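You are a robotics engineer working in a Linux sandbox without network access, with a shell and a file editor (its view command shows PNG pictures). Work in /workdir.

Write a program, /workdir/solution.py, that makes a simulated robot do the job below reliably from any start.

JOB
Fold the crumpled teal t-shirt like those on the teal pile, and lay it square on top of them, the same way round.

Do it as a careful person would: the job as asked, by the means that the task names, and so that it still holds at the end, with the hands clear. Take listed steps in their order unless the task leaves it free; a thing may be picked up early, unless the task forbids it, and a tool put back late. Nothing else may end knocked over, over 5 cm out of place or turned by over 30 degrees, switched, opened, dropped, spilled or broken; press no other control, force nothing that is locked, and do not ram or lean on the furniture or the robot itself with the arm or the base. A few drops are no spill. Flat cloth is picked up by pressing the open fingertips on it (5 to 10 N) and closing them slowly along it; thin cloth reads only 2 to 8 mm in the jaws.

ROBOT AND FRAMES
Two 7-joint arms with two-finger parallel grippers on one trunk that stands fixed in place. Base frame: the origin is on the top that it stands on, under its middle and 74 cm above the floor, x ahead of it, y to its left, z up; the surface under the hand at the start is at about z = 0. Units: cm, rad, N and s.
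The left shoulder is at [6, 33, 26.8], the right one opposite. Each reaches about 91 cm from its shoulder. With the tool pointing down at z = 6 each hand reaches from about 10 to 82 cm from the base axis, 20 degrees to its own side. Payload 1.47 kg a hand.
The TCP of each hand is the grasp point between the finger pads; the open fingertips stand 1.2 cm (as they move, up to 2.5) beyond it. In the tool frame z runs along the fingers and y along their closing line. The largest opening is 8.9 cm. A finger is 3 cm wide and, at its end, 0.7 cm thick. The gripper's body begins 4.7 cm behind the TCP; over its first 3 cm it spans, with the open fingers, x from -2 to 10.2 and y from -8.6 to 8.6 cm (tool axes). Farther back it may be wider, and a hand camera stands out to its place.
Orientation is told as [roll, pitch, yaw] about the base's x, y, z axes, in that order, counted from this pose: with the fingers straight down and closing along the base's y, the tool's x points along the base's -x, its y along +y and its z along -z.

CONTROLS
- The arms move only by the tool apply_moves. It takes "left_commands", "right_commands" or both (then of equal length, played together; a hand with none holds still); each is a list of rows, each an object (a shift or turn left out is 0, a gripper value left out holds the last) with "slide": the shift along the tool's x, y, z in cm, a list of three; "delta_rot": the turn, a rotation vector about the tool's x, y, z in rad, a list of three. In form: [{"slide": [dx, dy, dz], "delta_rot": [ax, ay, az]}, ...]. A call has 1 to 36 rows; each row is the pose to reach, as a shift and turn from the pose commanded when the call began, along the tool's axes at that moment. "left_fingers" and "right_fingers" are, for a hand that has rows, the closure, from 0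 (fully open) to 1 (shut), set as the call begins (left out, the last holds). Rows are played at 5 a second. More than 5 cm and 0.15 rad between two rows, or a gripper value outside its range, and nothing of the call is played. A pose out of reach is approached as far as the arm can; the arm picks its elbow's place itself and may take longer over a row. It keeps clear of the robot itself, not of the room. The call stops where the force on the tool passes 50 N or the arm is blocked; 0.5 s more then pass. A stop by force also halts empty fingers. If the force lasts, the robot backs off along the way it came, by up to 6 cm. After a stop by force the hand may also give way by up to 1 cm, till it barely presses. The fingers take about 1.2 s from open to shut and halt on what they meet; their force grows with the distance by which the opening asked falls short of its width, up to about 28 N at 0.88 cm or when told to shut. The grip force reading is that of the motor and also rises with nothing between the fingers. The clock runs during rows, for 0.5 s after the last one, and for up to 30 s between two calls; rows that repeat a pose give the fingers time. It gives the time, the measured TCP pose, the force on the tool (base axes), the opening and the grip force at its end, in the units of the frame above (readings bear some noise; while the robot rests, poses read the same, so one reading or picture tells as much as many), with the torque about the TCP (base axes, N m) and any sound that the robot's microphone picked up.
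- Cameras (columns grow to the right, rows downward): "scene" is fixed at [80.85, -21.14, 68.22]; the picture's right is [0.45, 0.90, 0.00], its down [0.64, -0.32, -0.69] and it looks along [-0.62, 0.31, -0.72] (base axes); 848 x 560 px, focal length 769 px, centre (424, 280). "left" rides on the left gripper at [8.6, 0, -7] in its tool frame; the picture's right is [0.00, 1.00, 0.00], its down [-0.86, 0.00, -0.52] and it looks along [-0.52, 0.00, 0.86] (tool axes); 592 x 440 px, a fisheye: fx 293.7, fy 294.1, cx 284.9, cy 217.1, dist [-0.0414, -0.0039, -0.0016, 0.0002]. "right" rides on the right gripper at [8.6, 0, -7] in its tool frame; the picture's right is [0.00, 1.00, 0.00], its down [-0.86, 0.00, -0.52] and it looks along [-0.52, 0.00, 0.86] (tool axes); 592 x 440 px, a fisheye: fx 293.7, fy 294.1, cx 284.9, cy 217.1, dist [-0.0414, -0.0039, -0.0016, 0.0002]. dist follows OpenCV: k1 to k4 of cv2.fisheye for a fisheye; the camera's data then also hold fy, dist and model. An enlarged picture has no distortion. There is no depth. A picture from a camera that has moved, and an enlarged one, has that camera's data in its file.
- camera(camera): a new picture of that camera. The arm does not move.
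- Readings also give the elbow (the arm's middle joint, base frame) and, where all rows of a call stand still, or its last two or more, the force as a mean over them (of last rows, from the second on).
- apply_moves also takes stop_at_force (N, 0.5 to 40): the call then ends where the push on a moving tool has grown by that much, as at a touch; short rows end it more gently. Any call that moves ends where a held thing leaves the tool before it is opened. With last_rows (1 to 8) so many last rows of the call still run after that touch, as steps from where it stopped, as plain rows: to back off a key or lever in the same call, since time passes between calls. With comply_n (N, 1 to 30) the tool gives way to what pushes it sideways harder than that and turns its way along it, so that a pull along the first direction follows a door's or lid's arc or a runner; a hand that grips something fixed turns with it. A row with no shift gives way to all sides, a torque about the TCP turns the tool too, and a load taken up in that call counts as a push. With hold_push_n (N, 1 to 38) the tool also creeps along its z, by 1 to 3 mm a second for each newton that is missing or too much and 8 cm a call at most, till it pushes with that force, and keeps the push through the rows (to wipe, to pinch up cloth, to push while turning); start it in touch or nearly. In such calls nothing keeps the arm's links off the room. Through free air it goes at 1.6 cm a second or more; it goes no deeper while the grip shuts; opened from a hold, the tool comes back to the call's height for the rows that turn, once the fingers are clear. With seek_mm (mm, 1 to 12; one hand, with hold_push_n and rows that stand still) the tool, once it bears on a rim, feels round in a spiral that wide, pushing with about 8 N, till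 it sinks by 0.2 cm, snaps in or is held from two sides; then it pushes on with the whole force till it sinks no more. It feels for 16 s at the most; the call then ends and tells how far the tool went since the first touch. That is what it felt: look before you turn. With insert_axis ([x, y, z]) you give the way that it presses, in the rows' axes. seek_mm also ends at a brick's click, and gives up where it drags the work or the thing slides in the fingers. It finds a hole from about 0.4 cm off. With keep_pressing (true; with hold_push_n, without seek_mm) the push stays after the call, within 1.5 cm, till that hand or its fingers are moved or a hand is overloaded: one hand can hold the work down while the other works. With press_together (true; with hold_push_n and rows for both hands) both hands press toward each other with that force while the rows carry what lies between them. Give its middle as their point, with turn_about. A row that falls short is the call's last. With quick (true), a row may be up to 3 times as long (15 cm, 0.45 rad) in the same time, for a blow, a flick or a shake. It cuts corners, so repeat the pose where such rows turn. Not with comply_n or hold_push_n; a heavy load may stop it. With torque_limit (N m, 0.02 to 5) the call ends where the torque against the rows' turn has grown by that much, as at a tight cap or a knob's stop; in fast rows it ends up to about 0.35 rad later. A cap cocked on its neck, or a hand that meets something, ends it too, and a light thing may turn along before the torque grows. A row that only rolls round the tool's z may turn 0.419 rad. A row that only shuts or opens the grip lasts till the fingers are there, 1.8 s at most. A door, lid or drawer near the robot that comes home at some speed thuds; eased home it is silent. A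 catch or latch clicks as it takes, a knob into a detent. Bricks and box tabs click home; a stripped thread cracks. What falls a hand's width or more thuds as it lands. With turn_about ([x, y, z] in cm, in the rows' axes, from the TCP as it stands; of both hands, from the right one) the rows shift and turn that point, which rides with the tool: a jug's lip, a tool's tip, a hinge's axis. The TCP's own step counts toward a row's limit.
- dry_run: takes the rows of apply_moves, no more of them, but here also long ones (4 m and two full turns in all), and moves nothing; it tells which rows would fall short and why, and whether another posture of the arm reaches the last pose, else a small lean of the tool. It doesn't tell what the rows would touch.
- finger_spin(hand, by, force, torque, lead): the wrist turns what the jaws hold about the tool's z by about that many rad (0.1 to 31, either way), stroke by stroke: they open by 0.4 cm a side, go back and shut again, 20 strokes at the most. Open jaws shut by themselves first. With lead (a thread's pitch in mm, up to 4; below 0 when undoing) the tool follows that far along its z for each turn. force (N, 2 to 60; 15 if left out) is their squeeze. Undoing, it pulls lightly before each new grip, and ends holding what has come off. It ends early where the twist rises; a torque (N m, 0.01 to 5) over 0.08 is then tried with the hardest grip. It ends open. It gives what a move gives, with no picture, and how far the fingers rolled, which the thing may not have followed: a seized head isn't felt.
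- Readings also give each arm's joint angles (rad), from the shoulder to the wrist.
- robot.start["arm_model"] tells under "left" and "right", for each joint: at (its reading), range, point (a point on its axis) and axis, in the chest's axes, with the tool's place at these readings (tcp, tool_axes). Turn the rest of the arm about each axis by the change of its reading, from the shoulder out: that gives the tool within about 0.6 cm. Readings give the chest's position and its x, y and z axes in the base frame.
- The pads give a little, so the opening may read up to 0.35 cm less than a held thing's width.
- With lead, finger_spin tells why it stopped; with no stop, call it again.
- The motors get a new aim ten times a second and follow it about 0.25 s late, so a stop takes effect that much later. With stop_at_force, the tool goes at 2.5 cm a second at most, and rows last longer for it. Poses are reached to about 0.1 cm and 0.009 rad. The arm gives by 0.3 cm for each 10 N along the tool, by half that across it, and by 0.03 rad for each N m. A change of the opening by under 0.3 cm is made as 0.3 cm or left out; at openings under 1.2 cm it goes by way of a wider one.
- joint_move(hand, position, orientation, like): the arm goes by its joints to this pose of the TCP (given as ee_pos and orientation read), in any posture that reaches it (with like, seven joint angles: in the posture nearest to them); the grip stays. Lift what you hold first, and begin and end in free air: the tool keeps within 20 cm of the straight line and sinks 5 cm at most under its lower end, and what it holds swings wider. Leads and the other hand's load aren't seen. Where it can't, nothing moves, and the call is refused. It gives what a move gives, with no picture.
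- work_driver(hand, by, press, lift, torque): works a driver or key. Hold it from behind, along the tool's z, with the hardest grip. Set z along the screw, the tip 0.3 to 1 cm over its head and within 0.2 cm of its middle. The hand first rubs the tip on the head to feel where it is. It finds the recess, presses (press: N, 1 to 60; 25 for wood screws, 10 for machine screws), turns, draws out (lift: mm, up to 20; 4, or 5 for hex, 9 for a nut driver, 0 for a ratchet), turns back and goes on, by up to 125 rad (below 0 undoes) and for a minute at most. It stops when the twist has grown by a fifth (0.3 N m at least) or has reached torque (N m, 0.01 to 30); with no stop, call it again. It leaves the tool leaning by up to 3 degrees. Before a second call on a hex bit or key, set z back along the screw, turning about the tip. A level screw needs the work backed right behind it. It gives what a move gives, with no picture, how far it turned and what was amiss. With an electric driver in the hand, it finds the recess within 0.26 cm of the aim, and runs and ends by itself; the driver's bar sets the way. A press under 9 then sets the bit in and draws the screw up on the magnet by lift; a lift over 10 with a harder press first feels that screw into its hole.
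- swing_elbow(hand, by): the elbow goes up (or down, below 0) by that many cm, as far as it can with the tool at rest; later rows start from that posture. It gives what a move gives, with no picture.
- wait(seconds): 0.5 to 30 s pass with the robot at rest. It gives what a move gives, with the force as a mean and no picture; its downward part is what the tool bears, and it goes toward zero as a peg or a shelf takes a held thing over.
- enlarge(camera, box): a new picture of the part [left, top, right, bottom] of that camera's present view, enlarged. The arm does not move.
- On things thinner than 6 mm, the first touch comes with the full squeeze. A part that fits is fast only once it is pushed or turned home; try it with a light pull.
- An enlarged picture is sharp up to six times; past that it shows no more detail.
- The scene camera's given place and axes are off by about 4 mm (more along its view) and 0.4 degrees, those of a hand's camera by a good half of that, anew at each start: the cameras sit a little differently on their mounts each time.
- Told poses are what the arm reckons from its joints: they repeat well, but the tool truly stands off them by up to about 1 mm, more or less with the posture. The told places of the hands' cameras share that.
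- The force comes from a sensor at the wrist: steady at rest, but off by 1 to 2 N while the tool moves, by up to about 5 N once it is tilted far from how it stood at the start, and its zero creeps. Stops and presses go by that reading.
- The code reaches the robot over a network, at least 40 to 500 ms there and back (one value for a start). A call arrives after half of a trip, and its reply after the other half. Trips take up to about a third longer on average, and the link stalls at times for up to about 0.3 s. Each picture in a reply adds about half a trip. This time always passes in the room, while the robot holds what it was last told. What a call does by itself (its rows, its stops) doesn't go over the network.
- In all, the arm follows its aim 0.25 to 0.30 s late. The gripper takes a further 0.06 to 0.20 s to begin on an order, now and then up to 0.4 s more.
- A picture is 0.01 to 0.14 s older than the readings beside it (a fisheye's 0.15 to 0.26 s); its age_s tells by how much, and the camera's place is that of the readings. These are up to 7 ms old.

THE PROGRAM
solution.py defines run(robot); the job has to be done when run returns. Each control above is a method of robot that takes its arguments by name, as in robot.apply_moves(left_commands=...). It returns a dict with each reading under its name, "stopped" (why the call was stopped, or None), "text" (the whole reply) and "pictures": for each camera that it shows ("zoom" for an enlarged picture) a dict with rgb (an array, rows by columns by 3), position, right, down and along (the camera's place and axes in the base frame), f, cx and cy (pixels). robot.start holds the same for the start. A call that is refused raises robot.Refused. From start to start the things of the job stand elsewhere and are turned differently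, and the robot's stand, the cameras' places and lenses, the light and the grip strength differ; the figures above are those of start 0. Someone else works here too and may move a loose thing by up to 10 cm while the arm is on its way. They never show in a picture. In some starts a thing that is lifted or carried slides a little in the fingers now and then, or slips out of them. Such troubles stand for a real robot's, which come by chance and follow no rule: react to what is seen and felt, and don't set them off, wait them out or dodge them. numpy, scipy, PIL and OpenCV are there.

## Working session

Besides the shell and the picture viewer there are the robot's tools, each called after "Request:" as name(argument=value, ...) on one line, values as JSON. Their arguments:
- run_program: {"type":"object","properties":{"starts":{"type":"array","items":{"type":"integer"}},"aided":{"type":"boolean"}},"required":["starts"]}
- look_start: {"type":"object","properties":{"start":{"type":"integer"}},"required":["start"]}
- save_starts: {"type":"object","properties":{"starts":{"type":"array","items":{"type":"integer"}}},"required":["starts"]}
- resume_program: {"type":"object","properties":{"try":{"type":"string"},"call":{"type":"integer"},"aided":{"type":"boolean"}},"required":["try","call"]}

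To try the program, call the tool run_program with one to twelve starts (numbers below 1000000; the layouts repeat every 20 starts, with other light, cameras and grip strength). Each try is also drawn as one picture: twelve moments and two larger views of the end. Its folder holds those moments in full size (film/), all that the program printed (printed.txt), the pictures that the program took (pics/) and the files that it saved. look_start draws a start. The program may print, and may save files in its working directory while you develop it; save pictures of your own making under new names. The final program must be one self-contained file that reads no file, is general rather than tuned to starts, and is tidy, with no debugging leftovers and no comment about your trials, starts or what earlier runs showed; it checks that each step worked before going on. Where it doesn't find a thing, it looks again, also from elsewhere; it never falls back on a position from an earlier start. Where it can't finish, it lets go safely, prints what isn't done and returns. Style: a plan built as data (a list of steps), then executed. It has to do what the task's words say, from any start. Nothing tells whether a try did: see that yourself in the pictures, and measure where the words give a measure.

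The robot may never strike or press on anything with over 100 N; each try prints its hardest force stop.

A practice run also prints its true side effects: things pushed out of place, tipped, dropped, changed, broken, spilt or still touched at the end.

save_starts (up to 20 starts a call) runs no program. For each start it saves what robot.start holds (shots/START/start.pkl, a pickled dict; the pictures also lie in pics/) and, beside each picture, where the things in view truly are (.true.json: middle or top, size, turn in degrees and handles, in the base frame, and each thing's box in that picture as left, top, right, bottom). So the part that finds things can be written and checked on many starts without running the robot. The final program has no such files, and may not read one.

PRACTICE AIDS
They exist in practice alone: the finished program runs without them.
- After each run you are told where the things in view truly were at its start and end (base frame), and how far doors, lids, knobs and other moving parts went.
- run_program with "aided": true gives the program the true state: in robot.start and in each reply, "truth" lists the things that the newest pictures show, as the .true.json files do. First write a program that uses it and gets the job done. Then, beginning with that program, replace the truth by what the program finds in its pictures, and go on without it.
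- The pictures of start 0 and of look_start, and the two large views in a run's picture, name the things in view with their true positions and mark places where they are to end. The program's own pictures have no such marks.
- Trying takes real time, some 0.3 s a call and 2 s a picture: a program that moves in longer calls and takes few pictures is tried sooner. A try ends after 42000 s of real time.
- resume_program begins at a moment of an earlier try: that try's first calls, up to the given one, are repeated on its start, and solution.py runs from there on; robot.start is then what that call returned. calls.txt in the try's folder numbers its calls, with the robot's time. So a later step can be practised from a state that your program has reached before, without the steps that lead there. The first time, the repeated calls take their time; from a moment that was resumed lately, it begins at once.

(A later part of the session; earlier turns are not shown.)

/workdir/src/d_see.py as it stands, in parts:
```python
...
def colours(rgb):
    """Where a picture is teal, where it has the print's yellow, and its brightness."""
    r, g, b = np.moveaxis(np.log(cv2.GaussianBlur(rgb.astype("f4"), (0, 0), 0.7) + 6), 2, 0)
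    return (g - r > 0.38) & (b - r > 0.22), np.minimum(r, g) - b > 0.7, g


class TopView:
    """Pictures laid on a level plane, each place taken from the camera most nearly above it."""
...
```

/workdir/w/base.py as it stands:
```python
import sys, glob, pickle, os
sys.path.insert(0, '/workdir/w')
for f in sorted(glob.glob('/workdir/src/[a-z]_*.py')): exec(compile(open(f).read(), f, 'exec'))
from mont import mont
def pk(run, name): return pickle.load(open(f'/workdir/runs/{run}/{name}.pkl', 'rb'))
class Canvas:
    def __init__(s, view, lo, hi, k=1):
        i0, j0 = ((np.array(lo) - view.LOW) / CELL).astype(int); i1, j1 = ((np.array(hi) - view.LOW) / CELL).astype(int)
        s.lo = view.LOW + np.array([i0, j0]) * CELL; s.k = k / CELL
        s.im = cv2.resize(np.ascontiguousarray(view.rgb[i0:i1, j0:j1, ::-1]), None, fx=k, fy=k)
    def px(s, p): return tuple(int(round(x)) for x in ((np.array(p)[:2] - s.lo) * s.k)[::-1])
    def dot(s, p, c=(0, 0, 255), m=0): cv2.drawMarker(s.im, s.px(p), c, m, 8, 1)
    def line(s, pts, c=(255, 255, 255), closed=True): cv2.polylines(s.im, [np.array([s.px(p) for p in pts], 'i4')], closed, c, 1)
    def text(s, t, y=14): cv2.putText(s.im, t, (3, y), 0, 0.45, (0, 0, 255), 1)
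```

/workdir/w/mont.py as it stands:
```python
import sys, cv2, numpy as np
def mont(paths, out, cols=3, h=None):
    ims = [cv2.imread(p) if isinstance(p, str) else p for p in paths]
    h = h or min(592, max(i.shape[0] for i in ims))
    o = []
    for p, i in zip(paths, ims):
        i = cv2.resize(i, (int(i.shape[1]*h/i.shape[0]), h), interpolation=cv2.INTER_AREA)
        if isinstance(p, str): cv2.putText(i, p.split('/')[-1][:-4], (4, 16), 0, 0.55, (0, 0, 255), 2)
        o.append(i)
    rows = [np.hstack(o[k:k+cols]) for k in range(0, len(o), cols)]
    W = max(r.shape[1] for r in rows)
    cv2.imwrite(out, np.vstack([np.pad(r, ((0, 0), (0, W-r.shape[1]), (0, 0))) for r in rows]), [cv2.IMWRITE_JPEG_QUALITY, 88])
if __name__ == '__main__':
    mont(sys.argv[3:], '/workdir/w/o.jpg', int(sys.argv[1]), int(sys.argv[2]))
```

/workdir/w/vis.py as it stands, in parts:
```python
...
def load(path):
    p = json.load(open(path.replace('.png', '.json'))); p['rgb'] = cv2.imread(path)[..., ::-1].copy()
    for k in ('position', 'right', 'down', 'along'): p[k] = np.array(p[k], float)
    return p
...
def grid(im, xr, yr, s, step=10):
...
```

Request:
run_program(starts=[33,34,35,36,38,39,40,41,42,43,44,47], aided=true)

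```text
start 33: the program ran to its end; ended at 65 s after 49 calls; force stops 0; side effects: none; picture: runs/019_start33/film.png
truly, at the start (base frame, cm): teal t-shirt middle [47.3, 2.7, 2.0], its own corners (two of the hem, then the upper outer ends) [[60.5, 3.3, 0.2], [56.6, 6.7, 0.1], [55.8, 3.6, 0.5], [51.5, 8.4, 6.8]], the middle of its top edge [41.4, -21.3, 0.8], 26% lying open; folded teal t-shirt middle [47.0, 45.0, 2.9], turned 91.0 degrees; folded teal t-shirt middle [46.4, 45.7, 0.9], turned 89.0 degrees
truly, at the end (base frame, cm): teal t-shirt middle [39.9, -7.6, 0.9], its own corners (two of the hem, then the upper outer ends) [[49.6, -42.9, 1.9], [22.8, -33.4, 3.8], [17.2, -0.3, 0.1], [41.0, 13.2, 4.0]], the middle of its top edge [42.6, 21.2, 1.1], 63% lying open
TROUBLE lay_out the shirt does not lie spread out face down

start 34: the program ran to its end; ended at 79 s after 57 calls; force stops 0; side effects: shirt is still touched; picture: runs/019_start34/film.png
truly, at the start (base frame, cm): teal t-shirt middle [45.1, -3.2, 2.0], its own corners (two of the hem, then the upper outer ends) [[56.9, 2.8, 0.2], [52.0, 4.3, 0.2], [52.5, 1.0, 0.5], [46.7, 3.7, 6.8]], the middle of its top edge [49.5, -27.5, 0.8], 26% lying open; folded teal t-shirt middle [47.0, 45.0, 2.9], turned 91.0 degrees; folded teal t-shirt middle [46.4, 45.7, 0.9], turned 89.0 degrees
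truly, at the end (base frame, cm): teal t-shirt middle [39.6, -6.5, 0.7], its own corners (two of the hem, then the upper outer ends) [[48.0, -41.9, 1.6], [28.1, -36.0, 0.2], [20.2, 3.5, 0.1], [41.1, 14.3, 2.2]], the middle of its top edge [42.9, 23.1, 0.2], 65% lying open; laundry tote middle [14.0, -60.0, 4.3], turned 0.0 degrees; folded teal t-shirt middle [47.0, 45.0, 2.9], turned 91.0 degrees; folded teal t-shirt middle [46.4, 45.7, 0.9], turned 89.0 degrees
TROUBLE fold_near_side a pose is out of reach

start 35: the program ran to its end; ended at 74 s after 57 calls; force stops 0; side effects: shirt is still touched; picture: runs/019_start35/film.png
truly, at the start (base frame, cm): teal t-shirt middle [48.3, 0.2, 2.0], its own corners (two of the hem, then the upper outer ends) [[61.4, 2.3, 0.2], [57.1, 5.3, 0.2], [56.7, 2.0, 0.5], [51.9, 6.3, 6.8]], the middle of its top edge [45.2, -24.4, 0.8], 26% lying open; folded teal t-shirt middle [47.0, 45.0, 2.9], turned 91.0 degrees; folded teal t-shirt middle [46.4, 45.7, 0.9], turned 89.0 degrees
truly, at the end (base frame, cm): teal t-shirt middle [38.0, -5.9, 2.2], its own corners (two of the hem, then the upper outer ends) [[30.2, -38.9, 2.1], [18.9, -23.6, 2.3], [32.4, 8.8, 6.1], [42.2, 14.4, 2.9]], the middle of its top edge [44.8, 21.8, 0.2], 45% lying open; laundry tote middle [14.9, -60.0, 4.3], turned 0.0 degrees; folded teal t-shirt middle [47.0, 45.0, 2.9], turned 91.0 degrees; folded teal t-shirt middle [46.4, 45.7, 0.9], turned 89.0 degrees
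TROUBLE fold_near_side a move was stopped: stopped in row 2 (right hand): the arm was blocked (forearm on something outside); the commanded pose is now the measured one

start 36: the program ran to its end; ended at 101 s after 62 calls; force stops 0; side effects: none; picture: runs/019_start36/film.png
truly, at the start (base frame, cm): teal t-shirt middle [44.3, 3.8, 2.0], its own corners (two of the hem, then the upper outer ends) [[56.9, 7.8, 0.2], [52.2, 10.1, 0.2], [52.3, 6.8, 0.5], [46.9, 10.3, 6.8]], the middle of its top edge [44.8, -21.0, 0.8], 26% lying open; folded teal t-shirt middle [42.0, 49.9, 2.9], turned 91.0 degrees; folded teal t-shirt middle [41.4, 50.7, 0.9], turned 89.0 degrees
truly, at the end (base frame, cm): teal t-shirt middle [43.1, -5.0, 1.2], its own corners (two of the hem, then the upper outer ends) [[49.9, -39.2, 0.8], [29.8, -27.2, 5.4], [35.7, 6.8, 1.9], [40.4, 13.8, 0.6]], the middle of its top edge [42.5, 21.8, 0.2], 48% lying open
TROUBLE fold_up_hem the hands would meet

start 38: the program ran to its end; ended at 77 s after 50 calls; force stops 0; side effects: none; picture: runs/019_start38/film.png
truly, at the start (base frame, cm): teal t-shirt middle [48.4, 8.6, 2.0], its own corners (two of the hem, then the upper outer ends) [[61.6, 9.6, 0.2], [57.6, 12.9, 0.2], [56.8, 9.6, 0.5], [52.5, 14.3, 6.8]], the middle of its top edge [43.1, -15.6, 0.8], 26% lying open
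truly, at the end (base frame, cm): teal t-shirt middle [39.5, -7.8, 0.8], its own corners (two of the hem, then the upper outer ends) [[50.5, -43.2, 1.4], [21.8, -41.5, 1.4], [17.1, 0.7, 0.1], [40.2, 13.0, 3.1]], the middle of its top edge [42.2, 21.7, 0.2], 66% lying open; laundry tote middle [14.0, -55.0, 4.3], turned 0.0 degrees
TROUBLE fold_near_side a pose is out of reach

start 39: the program ran to its end; ended at 64 s after 48 calls; force stops 0; side effects: none; picture: runs/019_start39/film.png
truly, at the start (base frame, cm): teal t-shirt middle [41.6, 6.7, 2.0], its own corners (two of the hem, then the upper outer ends) [[54.1, 11.0, 0.2], [49.4, 13.2, 0.2], [49.5, 9.9, 0.5], [44.1, 13.3, 6.8]], the middle of its top edge [42.7, -18.0, 0.8], 26% lying open
truly, at the end (base frame, cm): teal t-shirt middle [39.8, -7.6, 0.8], its own corners (two of the hem, then the upper outer ends) [[50.0, -43.3, 1.2], [22.8, -31.1, 3.8], [16.1, 0.0, 0.1], [41.4, 14.0, 2.4]], the middle of its top edge [42.1, 21.8, 0.3], 63% lying open; laundry tote middle [9.0, -55.0, 4.3], turned 0.0 degrees
TROUBLE fold_near_side a pose is out of reach

start 40: the program ran to its end; ended at 35 s after 35 calls; force stops 0; side effects: shirt is still touched; picture: runs/019_start40/film.png
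truly, at the start (base frame, cm): teal t-shirt middle [47.2, 4.0, 2.0], its own corners (two of the hem, then the upper outer ends) [[60.3, 6.1, 0.2], [56.1, 9.0, 0.2], [55.6, 5.8, 0.5], [50.9, 10.1, 6.8]], the middle of its top edge [44.0, -20.5, 0.8], 26% lying open
truly, at the end (base frame, cm): teal t-shirt middle [37.5, -9.7, 22.0], its own corners (two of the hem, then the upper outer ends) [[36.4, -37.9, 51.9], [30.1, -34.3, 6.6], [33.5, -12.7, 0.5], [36.5, 16.3, 51.7]], the middle of its top edge [32.0, 15.3, 13.0], 16% lying open
TROUBLE hang the cloth slipped out of the left hand

start 41: the program ran to its end; ended at 66 s after 47 calls; force stops 0; side effects: none; picture: runs/019_start41/film.png
truly, at the start (base frame, cm): teal t-shirt middle [46.5, -11.9, 2.0], its own corners (two of the hem, then the upper outer ends) [[59.4, -9.2, 0.2], [55.0, -6.4, 0.2], [54.7, -9.7, 0.5], [49.8, -5.6, 6.8]], the middle of its top edge [44.5, -36.6, 0.8], 26% lying open; folded teal t-shirt middle [42.0, 34.9, 2.9], turned 91.0 degrees; folded teal t-shirt middle [41.4, 35.7, 0.9], turned 89.0 degrees
truly, at the end (base frame, cm): teal t-shirt middle [39.5, -14.1, 0.9], its own corners (two of the hem, then the upper outer ends) [[49.9, -47.1, 1.3], [22.1, -34.3, 2.0], [18.2, -6.6, 0.1], [40.9, 6.0, 2.1]], the middle of its top edge [40.7, 14.5, 0.2], 65% lying open; laundry tote middle [8.7, -69.9, 4.3], turned 0.0 degrees; folded teal t-shirt middle [42.0, 34.9, 2.9], turned 91.0 degrees; folded teal t-shirt middle [41.4, 35.7, 0.9], turned 89.0 degrees
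TROUBLE fold_near_side a move was stopped: stopped in row 9 (right hand): the arm was blocked (forearm on something outside); the commanded pose is now the measured one

start 42: the program ran to its end; ended at 67 s after 49 calls; force stops 0; side effects: none; picture: runs/019_start42/film.png
truly, at the start (base frame, cm): teal t-shirt middle [48.5, 1.2, 2.0], its own corners (two of the hem, then the upper outer ends) [[61.0, 5.4, 0.2], [56.3, 7.6, 0.2], [56.4, 4.4, 0.5], [51.0, 7.8, 6.8]], the middle of its top edge [49.3, -23.5, 0.8], 26% lying open
truly, at the end (base frame, cm): teal t-shirt middle [39.6, -5.8, 0.8], its own corners (two of the hem, then the upper outer ends) [[49.2, -40.7, 0.9], [22.2, -39.9, 0.2], [17.3, 2.7, 0.1], [40.0, 14.5, 3.9]], the middle of its top edge [40.3, 16.5, 1.3], 65% lying open
TROUBLE lay_out the shirt does not lie spread out face down

start 43: the program ran to its end; ended at 141 s after 95 calls; force stops 0; side effects: none; picture: runs/019_start43/film.png
truly, at the start (base frame, cm): teal t-shirt middle [51.4, -4.4, 2.0], its own corners (two of the hem, then the upper outer ends) [[64.6, -3.5, 0.2], [60.6, -0.2, 0.2], [59.9, -3.4, 0.5], [55.6, 1.3, 6.8]], the middle of its top edge [46.0, -28.6, 0.8], 26% lying open; folded teal t-shirt middle [47.0, 45.0, 2.9], turned 91.0 degrees; folded teal t-shirt middle [46.4, 45.7, 0.9], turned 89.0 degrees
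truly, at the end (base frame, cm): teal t-shirt middle [47.5, 42.7, 5.0], its own corners (two of the hem, then the upper outer ends) [[40.0, 31.4, 5.1], [46.3, 60.2, 0.2], [33.5, 60.6, 2.4], [39.1, 42.9, 4.0]], the middle of its top edge [29.5, 34.7, 0.2], 37% lying open; folded teal t-shirt middle [47.0, 45.0, 2.9], turned 91.0 degrees; folded teal t-shirt middle [46.4, 45.7, 0.9], turned 89.0 degrees

start 44: the program ran to its end; ended at 72 s after 58 calls; force stops 0; side effects: shirt is still touched; picture: runs/019_start44/film.png
truly, at the start (base frame, cm): teal t-shirt middle [47.1, 2.4, 2.0], its own corners (two of the hem, then the upper outer ends) [[60.2, 3.5, 0.2], [56.3, 6.8, 0.2], [55.5, 3.5, 0.5], [51.2, 8.2, 6.8]], the middle of its top edge [41.9, -21.8, 0.8], 26% lying open
truly, at the end (base frame, cm): teal t-shirt middle [39.9, -8.0, 0.7], its own corners (two of the hem, then the upper outer ends) [[47.9, -42.7, 2.0], [22.4, -39.9, 0.6], [18.4, -1.5, 0.1], [41.8, 14.1, 2.5]], the middle of its top edge [42.3, 21.6, 0.2], 65% lying open; laundry tote middle [14.0, -55.0, 4.3], turned 0.0 degrees
TROUBLE fold_near_side a pose is out of reach

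start 47: the program ran to its end; ended at 66 s after 46 calls; force stops 0; side effects: none; picture: runs/019_start47/film.png
truly, at the start (base frame, cm): teal t-shirt middle [49.2, -9.0, 2.0], its own corners (two of the hem, then the upper outer ends) [[62.4, -8.9, 0.2], [58.7, -5.4, 0.2], [57.7, -8.5, 0.5], [53.7, -3.6, 6.8]], the middle of its top edge [42.3, -32.8, 0.8], 26% lying open; folded teal t-shirt middle [47.0, 34.9, 2.9], turned 91.0 degrees; folded teal t-shirt middle [46.4, 35.7, 0.9], turned 89.0 degrees
truly, at the end (base frame, cm): teal t-shirt middle [40.0, -15.3, 0.9], its own corners (two of the hem, then the upper outer ends) [[48.5, -48.6, 0.8], [21.9, -38.2, 1.8], [13.7, -7.0, 0.1], [41.1, 6.3, 3.1]], the middle of its top edge [39.8, 5.9, 1.5], 60% lying open; folded teal t-shirt middle [47.0, 34.9, 2.9], turned 91.0 degrees
TROUBLE lay_out the shirt does not lie spread out face down
```

```bash
cd /workdir; cat > w/lk.py <<'EOF'
"""lk.py K[,K] runs...: top view of the K-th saved look"""
exec(open('/workdir/w/base.py').read())
from vis import grid
ims=[]; lo,hi=(8,-58),(70,32)
for r in sys.argv[2:]:
    fs=sorted(glob.glob(f'{r}/look*.pkl'))
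    for k in sys.argv[1].split(','):
        try: ps=pickle.load(open(fs[int(k)],'rb'))
        except IndexError: continue
        for p in ps:
            tl=colours(p['rgb'])[0]
            if tl.sum()>500: p['rgb']=np.clip(p['rgb']*(np.array([65,145,130])/np.median(p['rgb'][tl],0)),0,255).astype('u1')
        c=Canvas(TopView(ps,0.6),lo,hi); c.im=grid(c.im,(lo[0],hi[0]),(lo[1],hi[1]),5); c.text(os.path.basename(r)+' '+k,30); ims.append(c.im)
mont(ims,'/workdir/w/o.jpg',4 if len(ims)>4 else 2,280 if len(ims)>4 else 450)
EOF
python3 w/lk.py 1 runs/019_*; grep -E "^(span|cuff)" runs/019_*/log.txt | cut -c10-; cat runs/019_start40/log.txt | cut -c1-230 | tail -22
```

```text
start33/log.txt:cuff [51.07  6.91] [51.2   6.64] 6.4 hem [61.26  3.85]
start33/log.txt:span 57.03561812290328
start34/log.txt:cuff [46.62  1.78] [46.62  1.78] 6.2 hem [57.17  3.1 ]
start34/log.txt:span 56.786270075478214
start35/log.txt:cuff [51.1  4.7] [51.31  4.36] 6.4 hem [61.58  2.88]
start35/log.txt:span 54.60250341778356
start36/log.txt:cuff [46.85  9.08] [47.12  8.78] 6.2 hem [57.48  8.69]
start36/log.txt:span 52.96573951626521
start38/log.txt:cuff [51.96 12.8 ] [51.96 12.8 ] 6.8 hem [62.24 10.06]
start38/log.txt:span 56.79002637145604
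start39/log.txt:cuff [43.82 11.74] [43.89 11.67] 6.4 hem [54.46 11.7 ]
start39/log.txt:span 56.75789819286905
start40/log.txt:cuff [50.55  8.7 ] [50.71  8.45] 7.2 hem [60.99  6.67]
start41/log.txt:cuff [49.42 -7.03] [49.48 -7.11] 7.0 hem [59.96 -8.52]
start41/log.txt:span 52.83033855177025
start42/log.txt:cuff [50.42  6.14] [50.76  5.77] 5.8 hem [61.06  6.1 ]
start42/log.txt:span 54.774018587040864
start43/log.txt:cuff [54.62  0.19] [54.92 -0.45] 6.4 hem [64.85 -2.75]
start43/log.txt:span 54.855672727266025
start44/log.txt:cuff [50.35  6.56] [50.39  6.47] 6.6 hem [60.63  3.86]
start44/log.txt:span 57.035460806634696
start47/log.txt:cuff [52.81 -4.34] [53.02 -4.9 ] 6.2 hem [62.88 -7.76]
start47/log.txt:span 54.622508809983934
#8 t=10 apply 53.0,55.0,37.9 o0.00,0.35,1.57 F0.0,0.0,0.3 w8.89 g0 j0.6,1.9,-2.3 | 45.0,-19.7,38.0 o0.00,0.35,-1.57 F-0.3,0.5,0.2 w8.89 g0 j0.3,1.4,-1.4
pile Pile(frame=Frame(origin=array([47.5, 45.2]), u=array([1., 0.])), length=35.0, width=28.0, top=4.2) bench Frame(origin=array([42.5, 24. ]), u=array([1., 0.]))
   TRUTH  [[60.3, 6.1, 0.2], [56.1, 9.0, 0.2], [55.6, 5.8, 0.5], [50.9, 10.1, 6.8]] neck [44.0, -20.5, 0.8] open 0.26 top 8.9 pile ([47.0, 45.0, 2.9], 91.0)
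== take_cuff
#11 t=14 apply 48.1,19.9,38.1 o0.00,0.35,1.57 F0.2,0.1,0.2 w8.89 g0 j0.3,1.4,-1.4 | 48.1,-15.3,38.0 o0.00,0.36,-1.57 F0.0,0.2,-0.1 w8.89 g0 j0.3,1.4,-1.4
#14 t=16 apply 55.6,14.4,26.0 o-0.00,0.35,1.57 F0.1,-0.3,0.3 w8.89 g0 j0.4,1.1,-1.5 | 61.0,-29.0,26.0 o-0.01,0.35,-1.57 F0.1,-0.1,0.1 w8.89 g0 j0.4,1.3,-1.8
#17 t=17 apply 50.5,16.4,26.0 o0.00,0.35,1.57 F0.0,-0.2,0.1 w8.89 g0 j0.4,1.1,-1.5 | 61.0,-28.9,26.0 o-0.01,0.35,-1.57 F0.0,-0.1,0.1 w8.89 g0 j0.4,1.3,-1.8
#20 t=19 apply 45.5,14.4,26.1 o0.00,0.35,1.58 F0.0,-0.1,0.2 w8.89 g0 j0.3,1.0,-1.4 | 61.0,-29.0,26.0 o-0.01,0.35,-1.57 F-0.1,0.0,0.1 w8.89 g0 j0.4,1.3,-1.8
cuff [50.55  8.7 ] [50.71  8.45] 7.2 hem [60.99  6.67]
#24 t=21 apply 50.6,8.6,14.0 o-0.00,0.00,1.03 F-0.3,-0.1,-0.1 w3.99 g0 j0.1,0.9,-1.7 | 61.0,-29.0,25.9 o-0.01,0.35,-1.57 F0.0,0.0,0.0 w8.89 g0 j0.4,1.3,-1.8
#26 t=22 apply 50.6,8.8,8.9 o0.00,-0.01,1.03 F-0.3,-0.4,0.1 w3.99 g0 j0.1,0.8,-1.7 | 61.0,-29.0,25.9 o-0.01,0.35,-1.57 F-0.1,0.1,0.1 w8.89 g0 j0.4,1.3,-1.8
#27 t=23 apply 50.6,8.7,9.1 o-0.00,0.00,1.03 F-0.1,-0.1,0.2 w0.17 g28 j0.1,0.8,-1.7 | 61.0,-29.0,25.9 o-0.01,0.35,-1.57 F-0.1,0.0,0.1 w8.89 g0 j0.4,1.3,-1.8
#28 t=25 apply 34.7,12.4,19.9 o0.00,-0.00,1.04 F0.0,-0.2,0.2 w0.17 g28 j-0.1,1.0,-1.4 | 61.0,-29.0,25.9 o-0.01,0.35,-1.57 F-0.1,0.1,0.0 w8.89 g0 j0.4,1.3,-1.8
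   TRUTH  [[60.3, 6.1, 0.2], [56.1, 9.0, 0.2], [55.6, 5.8, 0.5], [35.3, 13.5, 17.6]] neck [44.0, -18.6, 0.9] open 0.27 top 17.6 pile ([47.0, 45.0, 2.9], 91.0)
== take_hem
#30 t=28 apply 34.7,12.3,19.9 o0.00,-0.00,1.04 F-0.1,-0.4,0.2 w0.17 g28 j-0.1,1.0,-1.4 | 61.1,6.7,7.8 o0.00,0.01,-1.85 F0.3,-0.1,0.1 w4.41 g0 j0.1,1.1,-0.7
#31 t=29 apply 34.7,12.3,19.9 o0.00,-0.00,1.04 F0.0,-0.4,0.1 w0.17 g28 j-0.1,1.0,-1.4 | 61.1,6.7,2.8 o0.00,0.00,-1.85 F-0.5,0.8,3.6 w4.41 g1 j0.1,1.0,-0.7
#32 t=31 apply 34.7,12.3,19.9 o0.00,-0.00,1.04 F0.1,-0.3,0.1 w0.17 g28 j-0.1,1.0,-1.4 | 61.1,6.8,2.8 o0.00,0.00,-1.84 F-0.1,0.0,5.1 w0.24 g28 j0.1,1.0,-0.7
   TRUTH  [[60.5, 4.6, 0.6], [56.2, 9.0, 0.2], [55.7, 5.7, 0.5], [35.4, 13.5, 17.6]] neck [44.0, -18.6, 0.9] open 0.27 top 17.6 pile ([47.0, 45.0, 2.9], 91.0)
== hang
#34 t=35 apply 36.5,15.0,54.0 o0.00,0.00,1.56 F-0.2,-0.3,-0.4 w0.1 g28 j-0.0,2.0,-1.0 | 36.4,-35.7,54.1 o-0.00,-0.01,-1.58 F0.0,0.4,-0.4 w0.24 g29 j-0.2,2.1,-1.5
TROUBLE the cloth slipped out of the left hand
```

View /workdir/w/o.jpg

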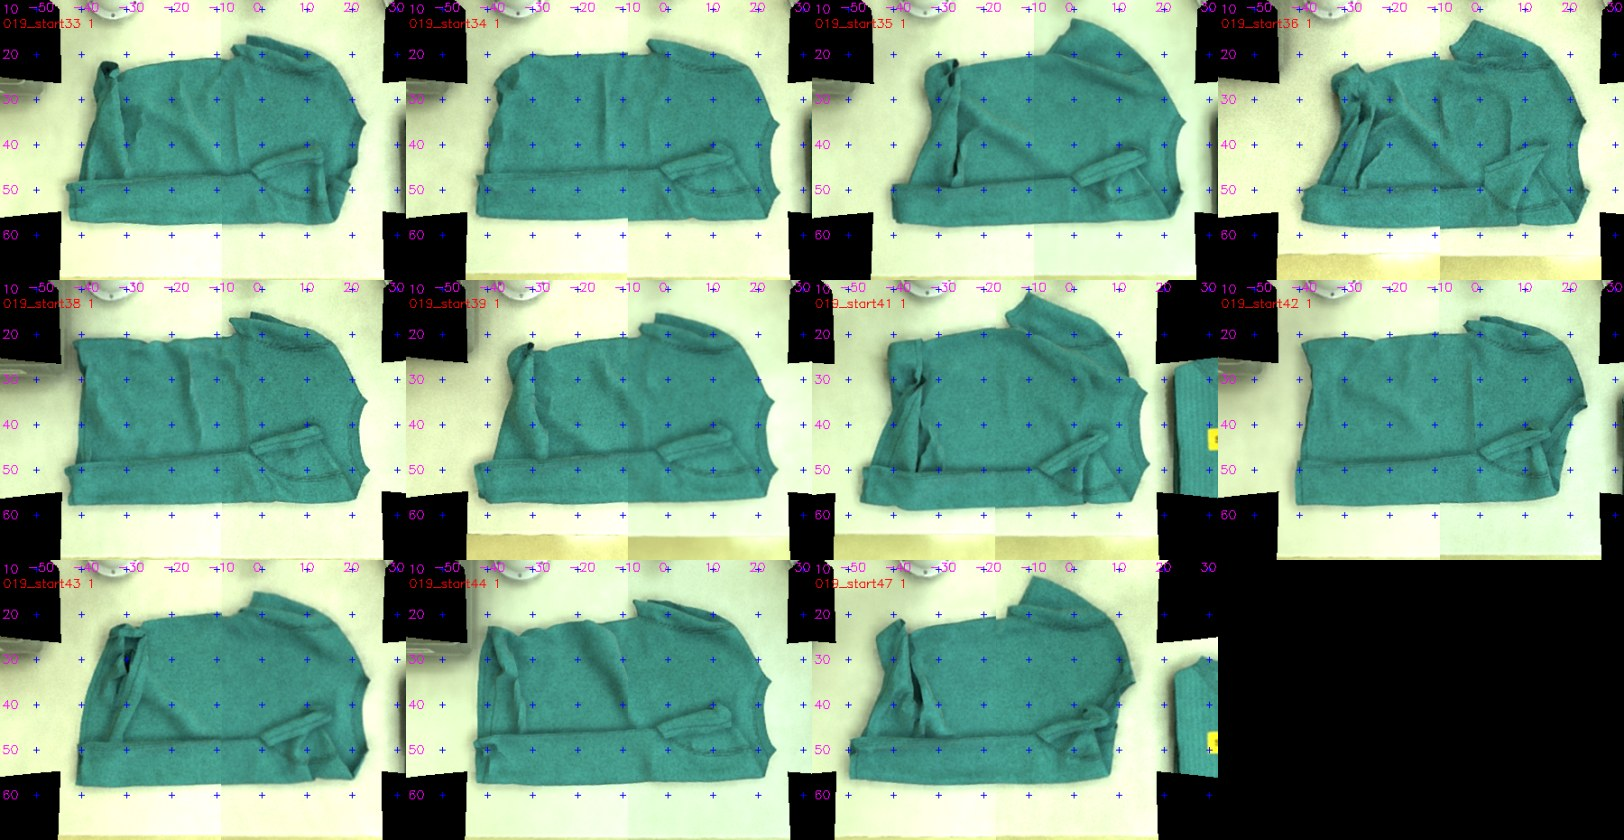

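```bash
cd /workdir; for r in runs/019_*; do echo -n "${r: -2} "; grep -A1 "^span" $r/log.txt | tr '\n' ' ' | sed 's/pile.*//' | cut -c1-200; echo; done; for r in runs/019_*; do echo -n "${r: -2} "; grep -B1 "TRUTH" $r/log.txt | sed -n 7p | cut -c1-200; done; ls runs/019_start33/pics/*scene.png; python3 w/mont.py 4 270 $(for r in runs/019_*; do ls $r/pics/*scene.png | sed -n 5p; done)
```

```text
33 span 57.03561812290328    TRUTH  [[37.3, -40.6, 50.5], [36.1, -40.5, 5.0], [34.4, -10.8, 0.4], [36.5, 19.4, 52.7]] neck [29.6, 12.6, 17.7] open 0.13 top 52.7 

34 span 56.786270075478214    TRUTH  [[36.5, -39.1, 51.1], [35.1, -41.3, 6.3], [31.5, -9.4, 0.4], [36.5, 19.8, 53.1]] neck [29.2, 16.5, 18.2] open 0.14 top 53.1 

35 span 54.60250341778356    TRUTH  [[36.6, -38.5, 51.3], [33.0, -41.8, 6.1], [35.2, -10.9, 0.5], [36.6, 18.8, 52.7]] neck [31.7, 9.1, 17.6] open 0.15 top 53.1 

36 span 52.96573951626521    TRUTH  [[36.6, -38.8, 51.1], [34.8, -40.6, 6.3], [33.6, -11.7, 0.5], [36.5, 17.2, 52.9]] neck [27.6, 14.3, 17.3] open 0.16 top 53.0 

38 span 56.79002637145604    TRUTH  [[37.3, -39.8, 50.1], [35.9, -41.2, 5.7], [35.7, -11.3, 0.4], [36.5, 19.5, 52.3]] neck [30.1, 16.2, 17.2] open 0.14 top 52.8 

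39 span 56.75789819286905    TRUTH  [[36.4, -40.5, 51.1], [34.0, -38.8, 5.3], [31.8, -9.9, 0.4], [36.5, 19.7, 52.7]] neck [29.3, 12.3, 18.0] open 0.14 top 53.0 

40 
41 span 52.83033855177025    TRUTH  [[36.3, -46.6, 51.2], [30.7, -47.6, 6.3], [33.4, -20.9, 0.4], [36.4, 8.9, 52.0]] neck [32.0, -1.1, 16.3] open 0.16 top 52.9 

42 span 54.774018587040864    TRUTH  [[36.3, -38.5, 51.0], [34.5, -40.9, 5.5], [34.9, -10.2, 0.4], [36.7, 18.9, 53.4]] neck [31.1, 7.8, 18.7] open 0.14 top 53.4 

43 span 54.855672727266025    TRUTH  [[36.4, -38.8, 50.9], [33.6, -42.9, 6.6], [36.5, -11.8, 0.5], [36.4, 18.6, 52.8]] neck [30.5, 9.5, 17.9] open 0.15 top 52.9 

44 span 57.035460806634696    TRUTH  [[36.6, -39.3, 51.3], [33.8, -42.1, 8.1], [33.8, -10.9, 0.4], [36.4, 19.7, 52.7]] neck [29.5, 14.0, 17.9] open 0.14 top 53.5 

47 span 54.622508809983934    TRUTH  [[36.6, -46.1, 52.0], [32.1, -47.4, 7.1], [36.7, -19.9, 0.5], [36.5, 10.0, 53.0]] neck [32.5, -2.0, 18.2] open 0.14 top 53.6 

33 #32 t=32 apply 35.2,10.6,19.9 o0.00,-0.00,0.93 F-0.1,-0.4,-0.1 w0.2 g28 j-0.0,1.0,-1.5 | 61.4,3.9,2.8 o0.00,-0.00,-1.95 F0.0,0.1,4.5 w0.23 g28 j0.2,1.0,-0.7
34 #32 t=39 apply 30.8,5.8,20.1 o0.00,0.01,1.34 F0.4,0.0,-0.3 w0.23 g28 j0.1,1.0,-1.0 | 57.2,3.2,2.9 o0.00,0.01,-1.53 F-0.9,0.5,6.2 w0.26 g28 j0.1,0.9,-1.1
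35 #32 t=32 apply 35.3,8.3,20.0 o-0.00,0.00,1.05 F0.2,-0.2,0.2 w0.24 g28 j-0.0,1.0,-1.4 | 61.6,3.0,2.9 o0.00,0.01,-1.83 F-1.1,0.5,5.9 w0.28 g28 j0.2,1.0,-0.8
36 #32 t=42 apply 31.1,12.8,19.9 o0.00,-0.01,1.19 F-0.2,-0.8,-0.7 w0.24 g27 j-0.0,1.0,-1.3 | 57.4,8.8,2.8 o0.00,0.01,-1.70 F-0.6,0.2,4.0 w0.24 g27 j0.1,0.9,-0.8
38 #32 t=40 apply 35.9,16.8,19.9 o-0.00,-0.00,0.97 F0.3,-0.1,-0.2 w0.19 g28 j-0.2,1.0,-1.5 | 62.3,10.1,2.9 o0.00,0.04,-1.92 F-0.1,0.4,3.5 w0.24 g28 j0.2,1.1,-0.6
39 #32 t=34 apply 28.0,15.7,20.0 o0.00,-0.01,1.21 F0.3,-0.1,-0.2 w0.21 g28 j0.0,1.1,-1.3 | 54.4,11.9,2.9 o0.00,0.01,-1.66 F-1.2,0.6,5.8 w0.23 g28 j0.0,0.9,-0.8
40 #32 t=31 apply 34.7,12.3,19.9 o0.00,-0.00,1.04 F0.1,-0.3,0.1 w0.17 g28 j-0.1,1.0,-1.4 | 61.1,6.8,2.8 o0.00,0.00,-1.84 F-0.1,0.0,5.1 w0.24 g28 j0.1,1.0,-0.7
41 #32 t=36 apply 33.5,-3.2,20.0 o0.00,-0.00,1.08 F-0.1,-0.3,-0.3 w0.2 g28 j-0.0,1.0,-1.1 | 60.0,-8.4,2.8 o0.00,0.00,-1.79 F-0.6,0.8,5.3 w0.24 g28 j0.3,0.8,-1.1
42 #32 t=33 apply 34.8,9.8,20.0 o0.00,0.00,1.21 F0.4,-0.3,-0.1 w0.25 g28 j-0.1,1.0,-1.2 | 61.1,6.1,2.9 o0.01,0.00,-1.66 F-0.7,0.5,5.3 w0.29 g28 j0.1,1.0,-0.9
43 #32 t=33 apply 39.0,3.5,20.1 o0.00,0.00,0.92 F0.0,0.3,0.0 w0.24 g25 j-0.0,1.0,-1.5 | 64.9,-2.6,2.9 o0.00,0.00,-1.93 F-0.4,0.3,5.5 w0.29 g25 j0.3,1.0,-0.9
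44 #32 t=34 apply 34.5,10.5,20.0 o0.00,0.00,0.94 F0.0,0.1,-0.2 w0.25 g25 j-0.1,1.0,-1.5 | 60.7,3.9,2.8 o-0.00,0.00,-1.92 F-0.7,0.2,4.6 w0.4 g25 j0.2,1.0,-0.7
47 #32 t=38 apply 37.1,-0.9,20.0 o0.00,0.00,0.88 F0.2,-0.6,-0.4 w0.23 g27 j0.0,1.0,-1.4 | 63.0,-7.6,2.9 o0.01,0.01,-1.98 F-0.7,0.1,7.9 w0.32 g27 j0.3,0.9,-0.9
runs/019_start33/pics/000_scene.png
runs/019_start33/pics/011_scene.png
runs/019_start33/pics/032_scene.png
runs/019_start33/pics/037_scene.png
runs/019_start33/pics/042_scene.png
runs/019_start33/pics/050_scene.png
runs/019_start33/pics/057_scene.png
```

View /workdir/w/o.jpg

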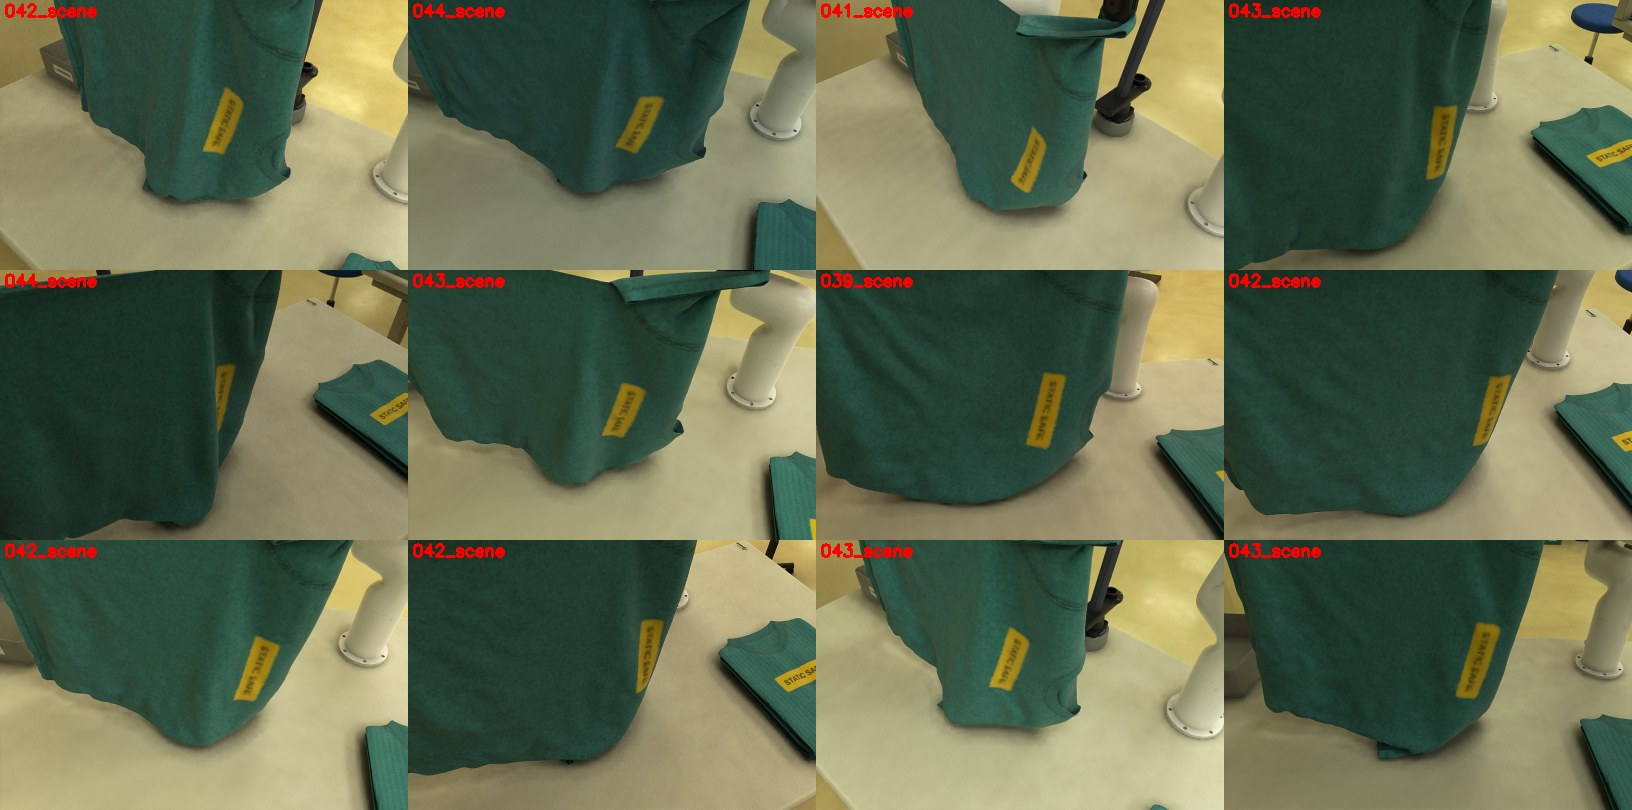

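```bash
cd /workdir; for s in 10 30 50 70 90 110; do echo $s; grep -E "close|TRUTH|span" runs/011_start$s/log.txt | cut -c1-170 | awk 'NR==1 || /TRUTH/ || /span/' | sed -n '1p;3,20p' | grep -v "tension 0" | head -5; done; python3 w/mont.py 6 200 $(for k in 3 4 5; do for s in 10 30 50 70 90 110; do ls runs/011_start$s/pics/*scene.png | sed -n ${k}p; done; done); cp w/o.jpg w/o1.jpg; cat > w/t1.py <<'EOF'
exec(open('/workdir/w/base.py').read())
from vis import load, grid
ims=[]
for s in (10,30,50,70,90,110):
    r='011_start%d'%s
    fs = sorted(glob.glob(f'runs/{r}/pics/*_left.png') + glob.glob(f'runs/{r}/pics/*_right.png'))
    ps = [load(f) for f in fs if '/000_' not in f][-4:]
    v=TopView(ps,0.6); c=Canvas(v,(15,-52),(72,32),1)
    c.im=grid(c.im,(15,72),(-52,32),5); c.text(r,30); ims.append(c.im)
mont(ims,'w/o2.jpg',6,205)
mont(['w/o1.jpg','w/o2.jpg'],'w/o.jpg',1,None) if 0 else None
a=cv2.imread('w/o1.jpg'); b=cv2.imread('w/o2.jpg'); b=cv2.resize(b,(a.shape[1],b.shape[0])); cv2.imwrite('w/o.jpg',np.vstack([a,b]))
EOF
python3 w/t1.py
```

```text
10
[59s t=6.6] close l 47.9,2.5,7.9 o0.00,-0.01,1.11 F0.0,0.0,0.1 w0.25 g22.5 | r 53.4,-38.8,22.0 o-0.00,0.00,-1.73 F0.0,-0.1,-0.2 w4.4 g0.0
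   span 55.3 tension 1.10
   TRUTH  [[36.1, -40.0, 51.6], [31.8, -39.7, 9.8], [32.5, -13.1, 0.4], [36.2, 16.9, 53.0]] neck [32.2, 5.6, 18.2] open 0.15 top 54.0
   TRUTH  [[16.2, -41.9, 62.4], [14.1, -43.4, 21.7], [13.5, -7.3, 0.1], [16.0, 14.2, 62.1]] neck [13.7, 13.9, 29.1] open 0.11 top 65.4
   TRUTH  [[67.1, -41.6, 2.5], [26.4, -46.2, 0.4], [16.8, -3.3, 0.1], [74.6, 13.3, 4.2]] neck [40.9, 15.4, 1.9] open 0.85 top 4.9
30
[54s t=7.2] close l 47.8,2.5,8.0 o-0.00,0.00,1.11 F0.0,0.0,0.0 w0.25 g27.9 | r 53.4,-38.8,21.9 o-0.00,-0.00,-1.73 F0.0,0.0,0.0 w4.41 g0.0
   span 54.8 tension 1.05
   TRUTH  [[36.2, -40.8, 51.6], [33.7, -45.1, 7.7], [32.5, -12.9, 0.4], [36.2, 16.9, 52.9]] neck [30.1, 7.4, 18.1] open 0.15 top 53.3
   TRUTH  [[16.1, -32.0, 68.9], [15.0, -35.0, 26.9], [13.1, -4.1, 0.1], [16.0, 23.3, 62.1]] neck [14.1, 19.4, 28.9] open 0.11 top 72.2
   TRUTH  [[67.0, -43.3, 2.2], [23.9, -43.9, 0.2], [17.0, -0.7, 0.1], [74.7, 12.8, 4.4]] neck [42.7, 20.0, 0.2] open 0.89 top 4.4
50
[63s t=7.4] close l 44.3,-1.9,6.9 o-0.00,0.00,1.16 F0.0,0.5,-0.1 w0.25 g28.3 | r 53.4,-38.9,22.0 o0.00,0.00,-1.73 F0.0,0.1,0.1 w4.4 g0.0
   span 56.7 tension 2.00
   TRUTH  [[36.0, -40.6, 51.9], [34.8, -42.0, 7.8], [31.5, -5.4, 0.4], [37.0, 18.4, 48.6]] neck [34.0, 2.6, 26.5] open 0.11 top 53.4
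   TRUTH  [[16.0, -42.2, 62.4], [17.0, -45.1, 19.7], [14.2, 3.5, 2.1], [18.3, 15.3, 58.2]] neck [11.2, 1.0, 38.6] open 0.1 top 64.9
   TRUTH  [[67.2, -41.7, 2.8], [24.9, -41.9, 0.2], [14.1, 7.2, 0.1], [74.1, 15.9, 0.8]] neck [46.2, 5.0, 0.6] open 0.79 top 4.9
70
[60s t=7.2] close l 44.4,-2.0,6.9 o0.00,0.00,1.16 F0.1,0.1,0.1 w0.24 g27.9 | r 53.4,-38.9,21.9 o0.00,0.00,-1.73 F0.2,0.0,0.2 w4.39 g0.0
   span 56.7 tension 1.60
   TRUTH  [[36.0, -40.5, 51.7], [34.6, -41.7, 8.3], [30.9, -5.7, 0.4], [38.7, 18.4, 49.2]] neck [33.9, 2.4, 26.5] open 0.12 top 53.9
   TRUTH  [[16.1, -31.0, 69.6], [14.4, -35.2, 27.8], [15.6, 5.3, 3.8], [17.6, 24.6, 57.8]] neck [8.9, 12.2, 38.8] open 0.1 top 72.7
   TRUTH  [[67.1, -41.8, 2.1], [25.3, -40.2, 0.2], [16.3, 7.6, 0.1], [73.0, 15.8, 0.0]] neck [45.6, 8.4, 0.6] open 0.8 top 4.6
90
[66s t=7.7] close l 43.5,-5.0,6.0 o0.00,0.00,1.56 F0.2,-0.1,0.0 w0.27 g27.7 | r 53.4,-38.8,22.0 o0.00,0.00,-1.73 F-0.1,0.1,-0.1 w4.47 g0.1
   span 55.0 tension 1.30
   TRUTH  [[36.0, -40.1, 51.5], [36.2, -40.9, 8.4], [32.5, -3.2, 0.5], [37.0, 15.9, 45.1]] neck [33.9, 0.5, 31.0] open 0.11 top 53.6
   TRUTH  [[16.1, -42.1, 62.1], [17.8, -44.2, 20.8], [13.5, 4.9, 5.1], [17.5, 12.2, 54.5]] neck [9.6, 2.5, 42.0] open 0.12 top 65.0
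   TRUTH  [[66.9, -42.1, 2.1], [25.1, -42.3, 0.2], [15.9, 7.7, 0.1], [66.6, 13.7, 0.1]] neck [47.1, 4.8, 0.6] open 0.78 top 5.4
110
[65s t=6.9] close l 43.4,-9.1,5.4 o-0.01,0.00,1.60 F0.0,0.2,0.1 w0.36 g21.4 | r 53.4,-38.9,22.0 o0.01,-0.00,-1.73 F0.0,0.0,0.0 w4.46 g0.0
   span 57.0 tension 1.60
   TRUTH  [[36.1, -40.4, 51.5], [37.2, -37.9, 8.2], [29.6, 4.1, 0.7], [37.3, 13.9, 40.5]] neck [34.0, 2.5, 35.9] open 0.1 top 53.6
   TRUTH  [[16.1, -41.6, 62.4], [17.8, -40.5, 20.1], [10.8, 5.3, 10.2], [18.1, 10.6, 50.1]] neck [10.3, 2.9, 47.8] open 0.12 top 65.4
   TRUTH  [[67.1, -41.3, 2.1], [25.1, -40.3, 0.2], [13.8, 10.1, 2.6], [59.2, 12.6, 0.1]] neck [49.8, 4.0, 0.6] open 0.74 top 5.0
```

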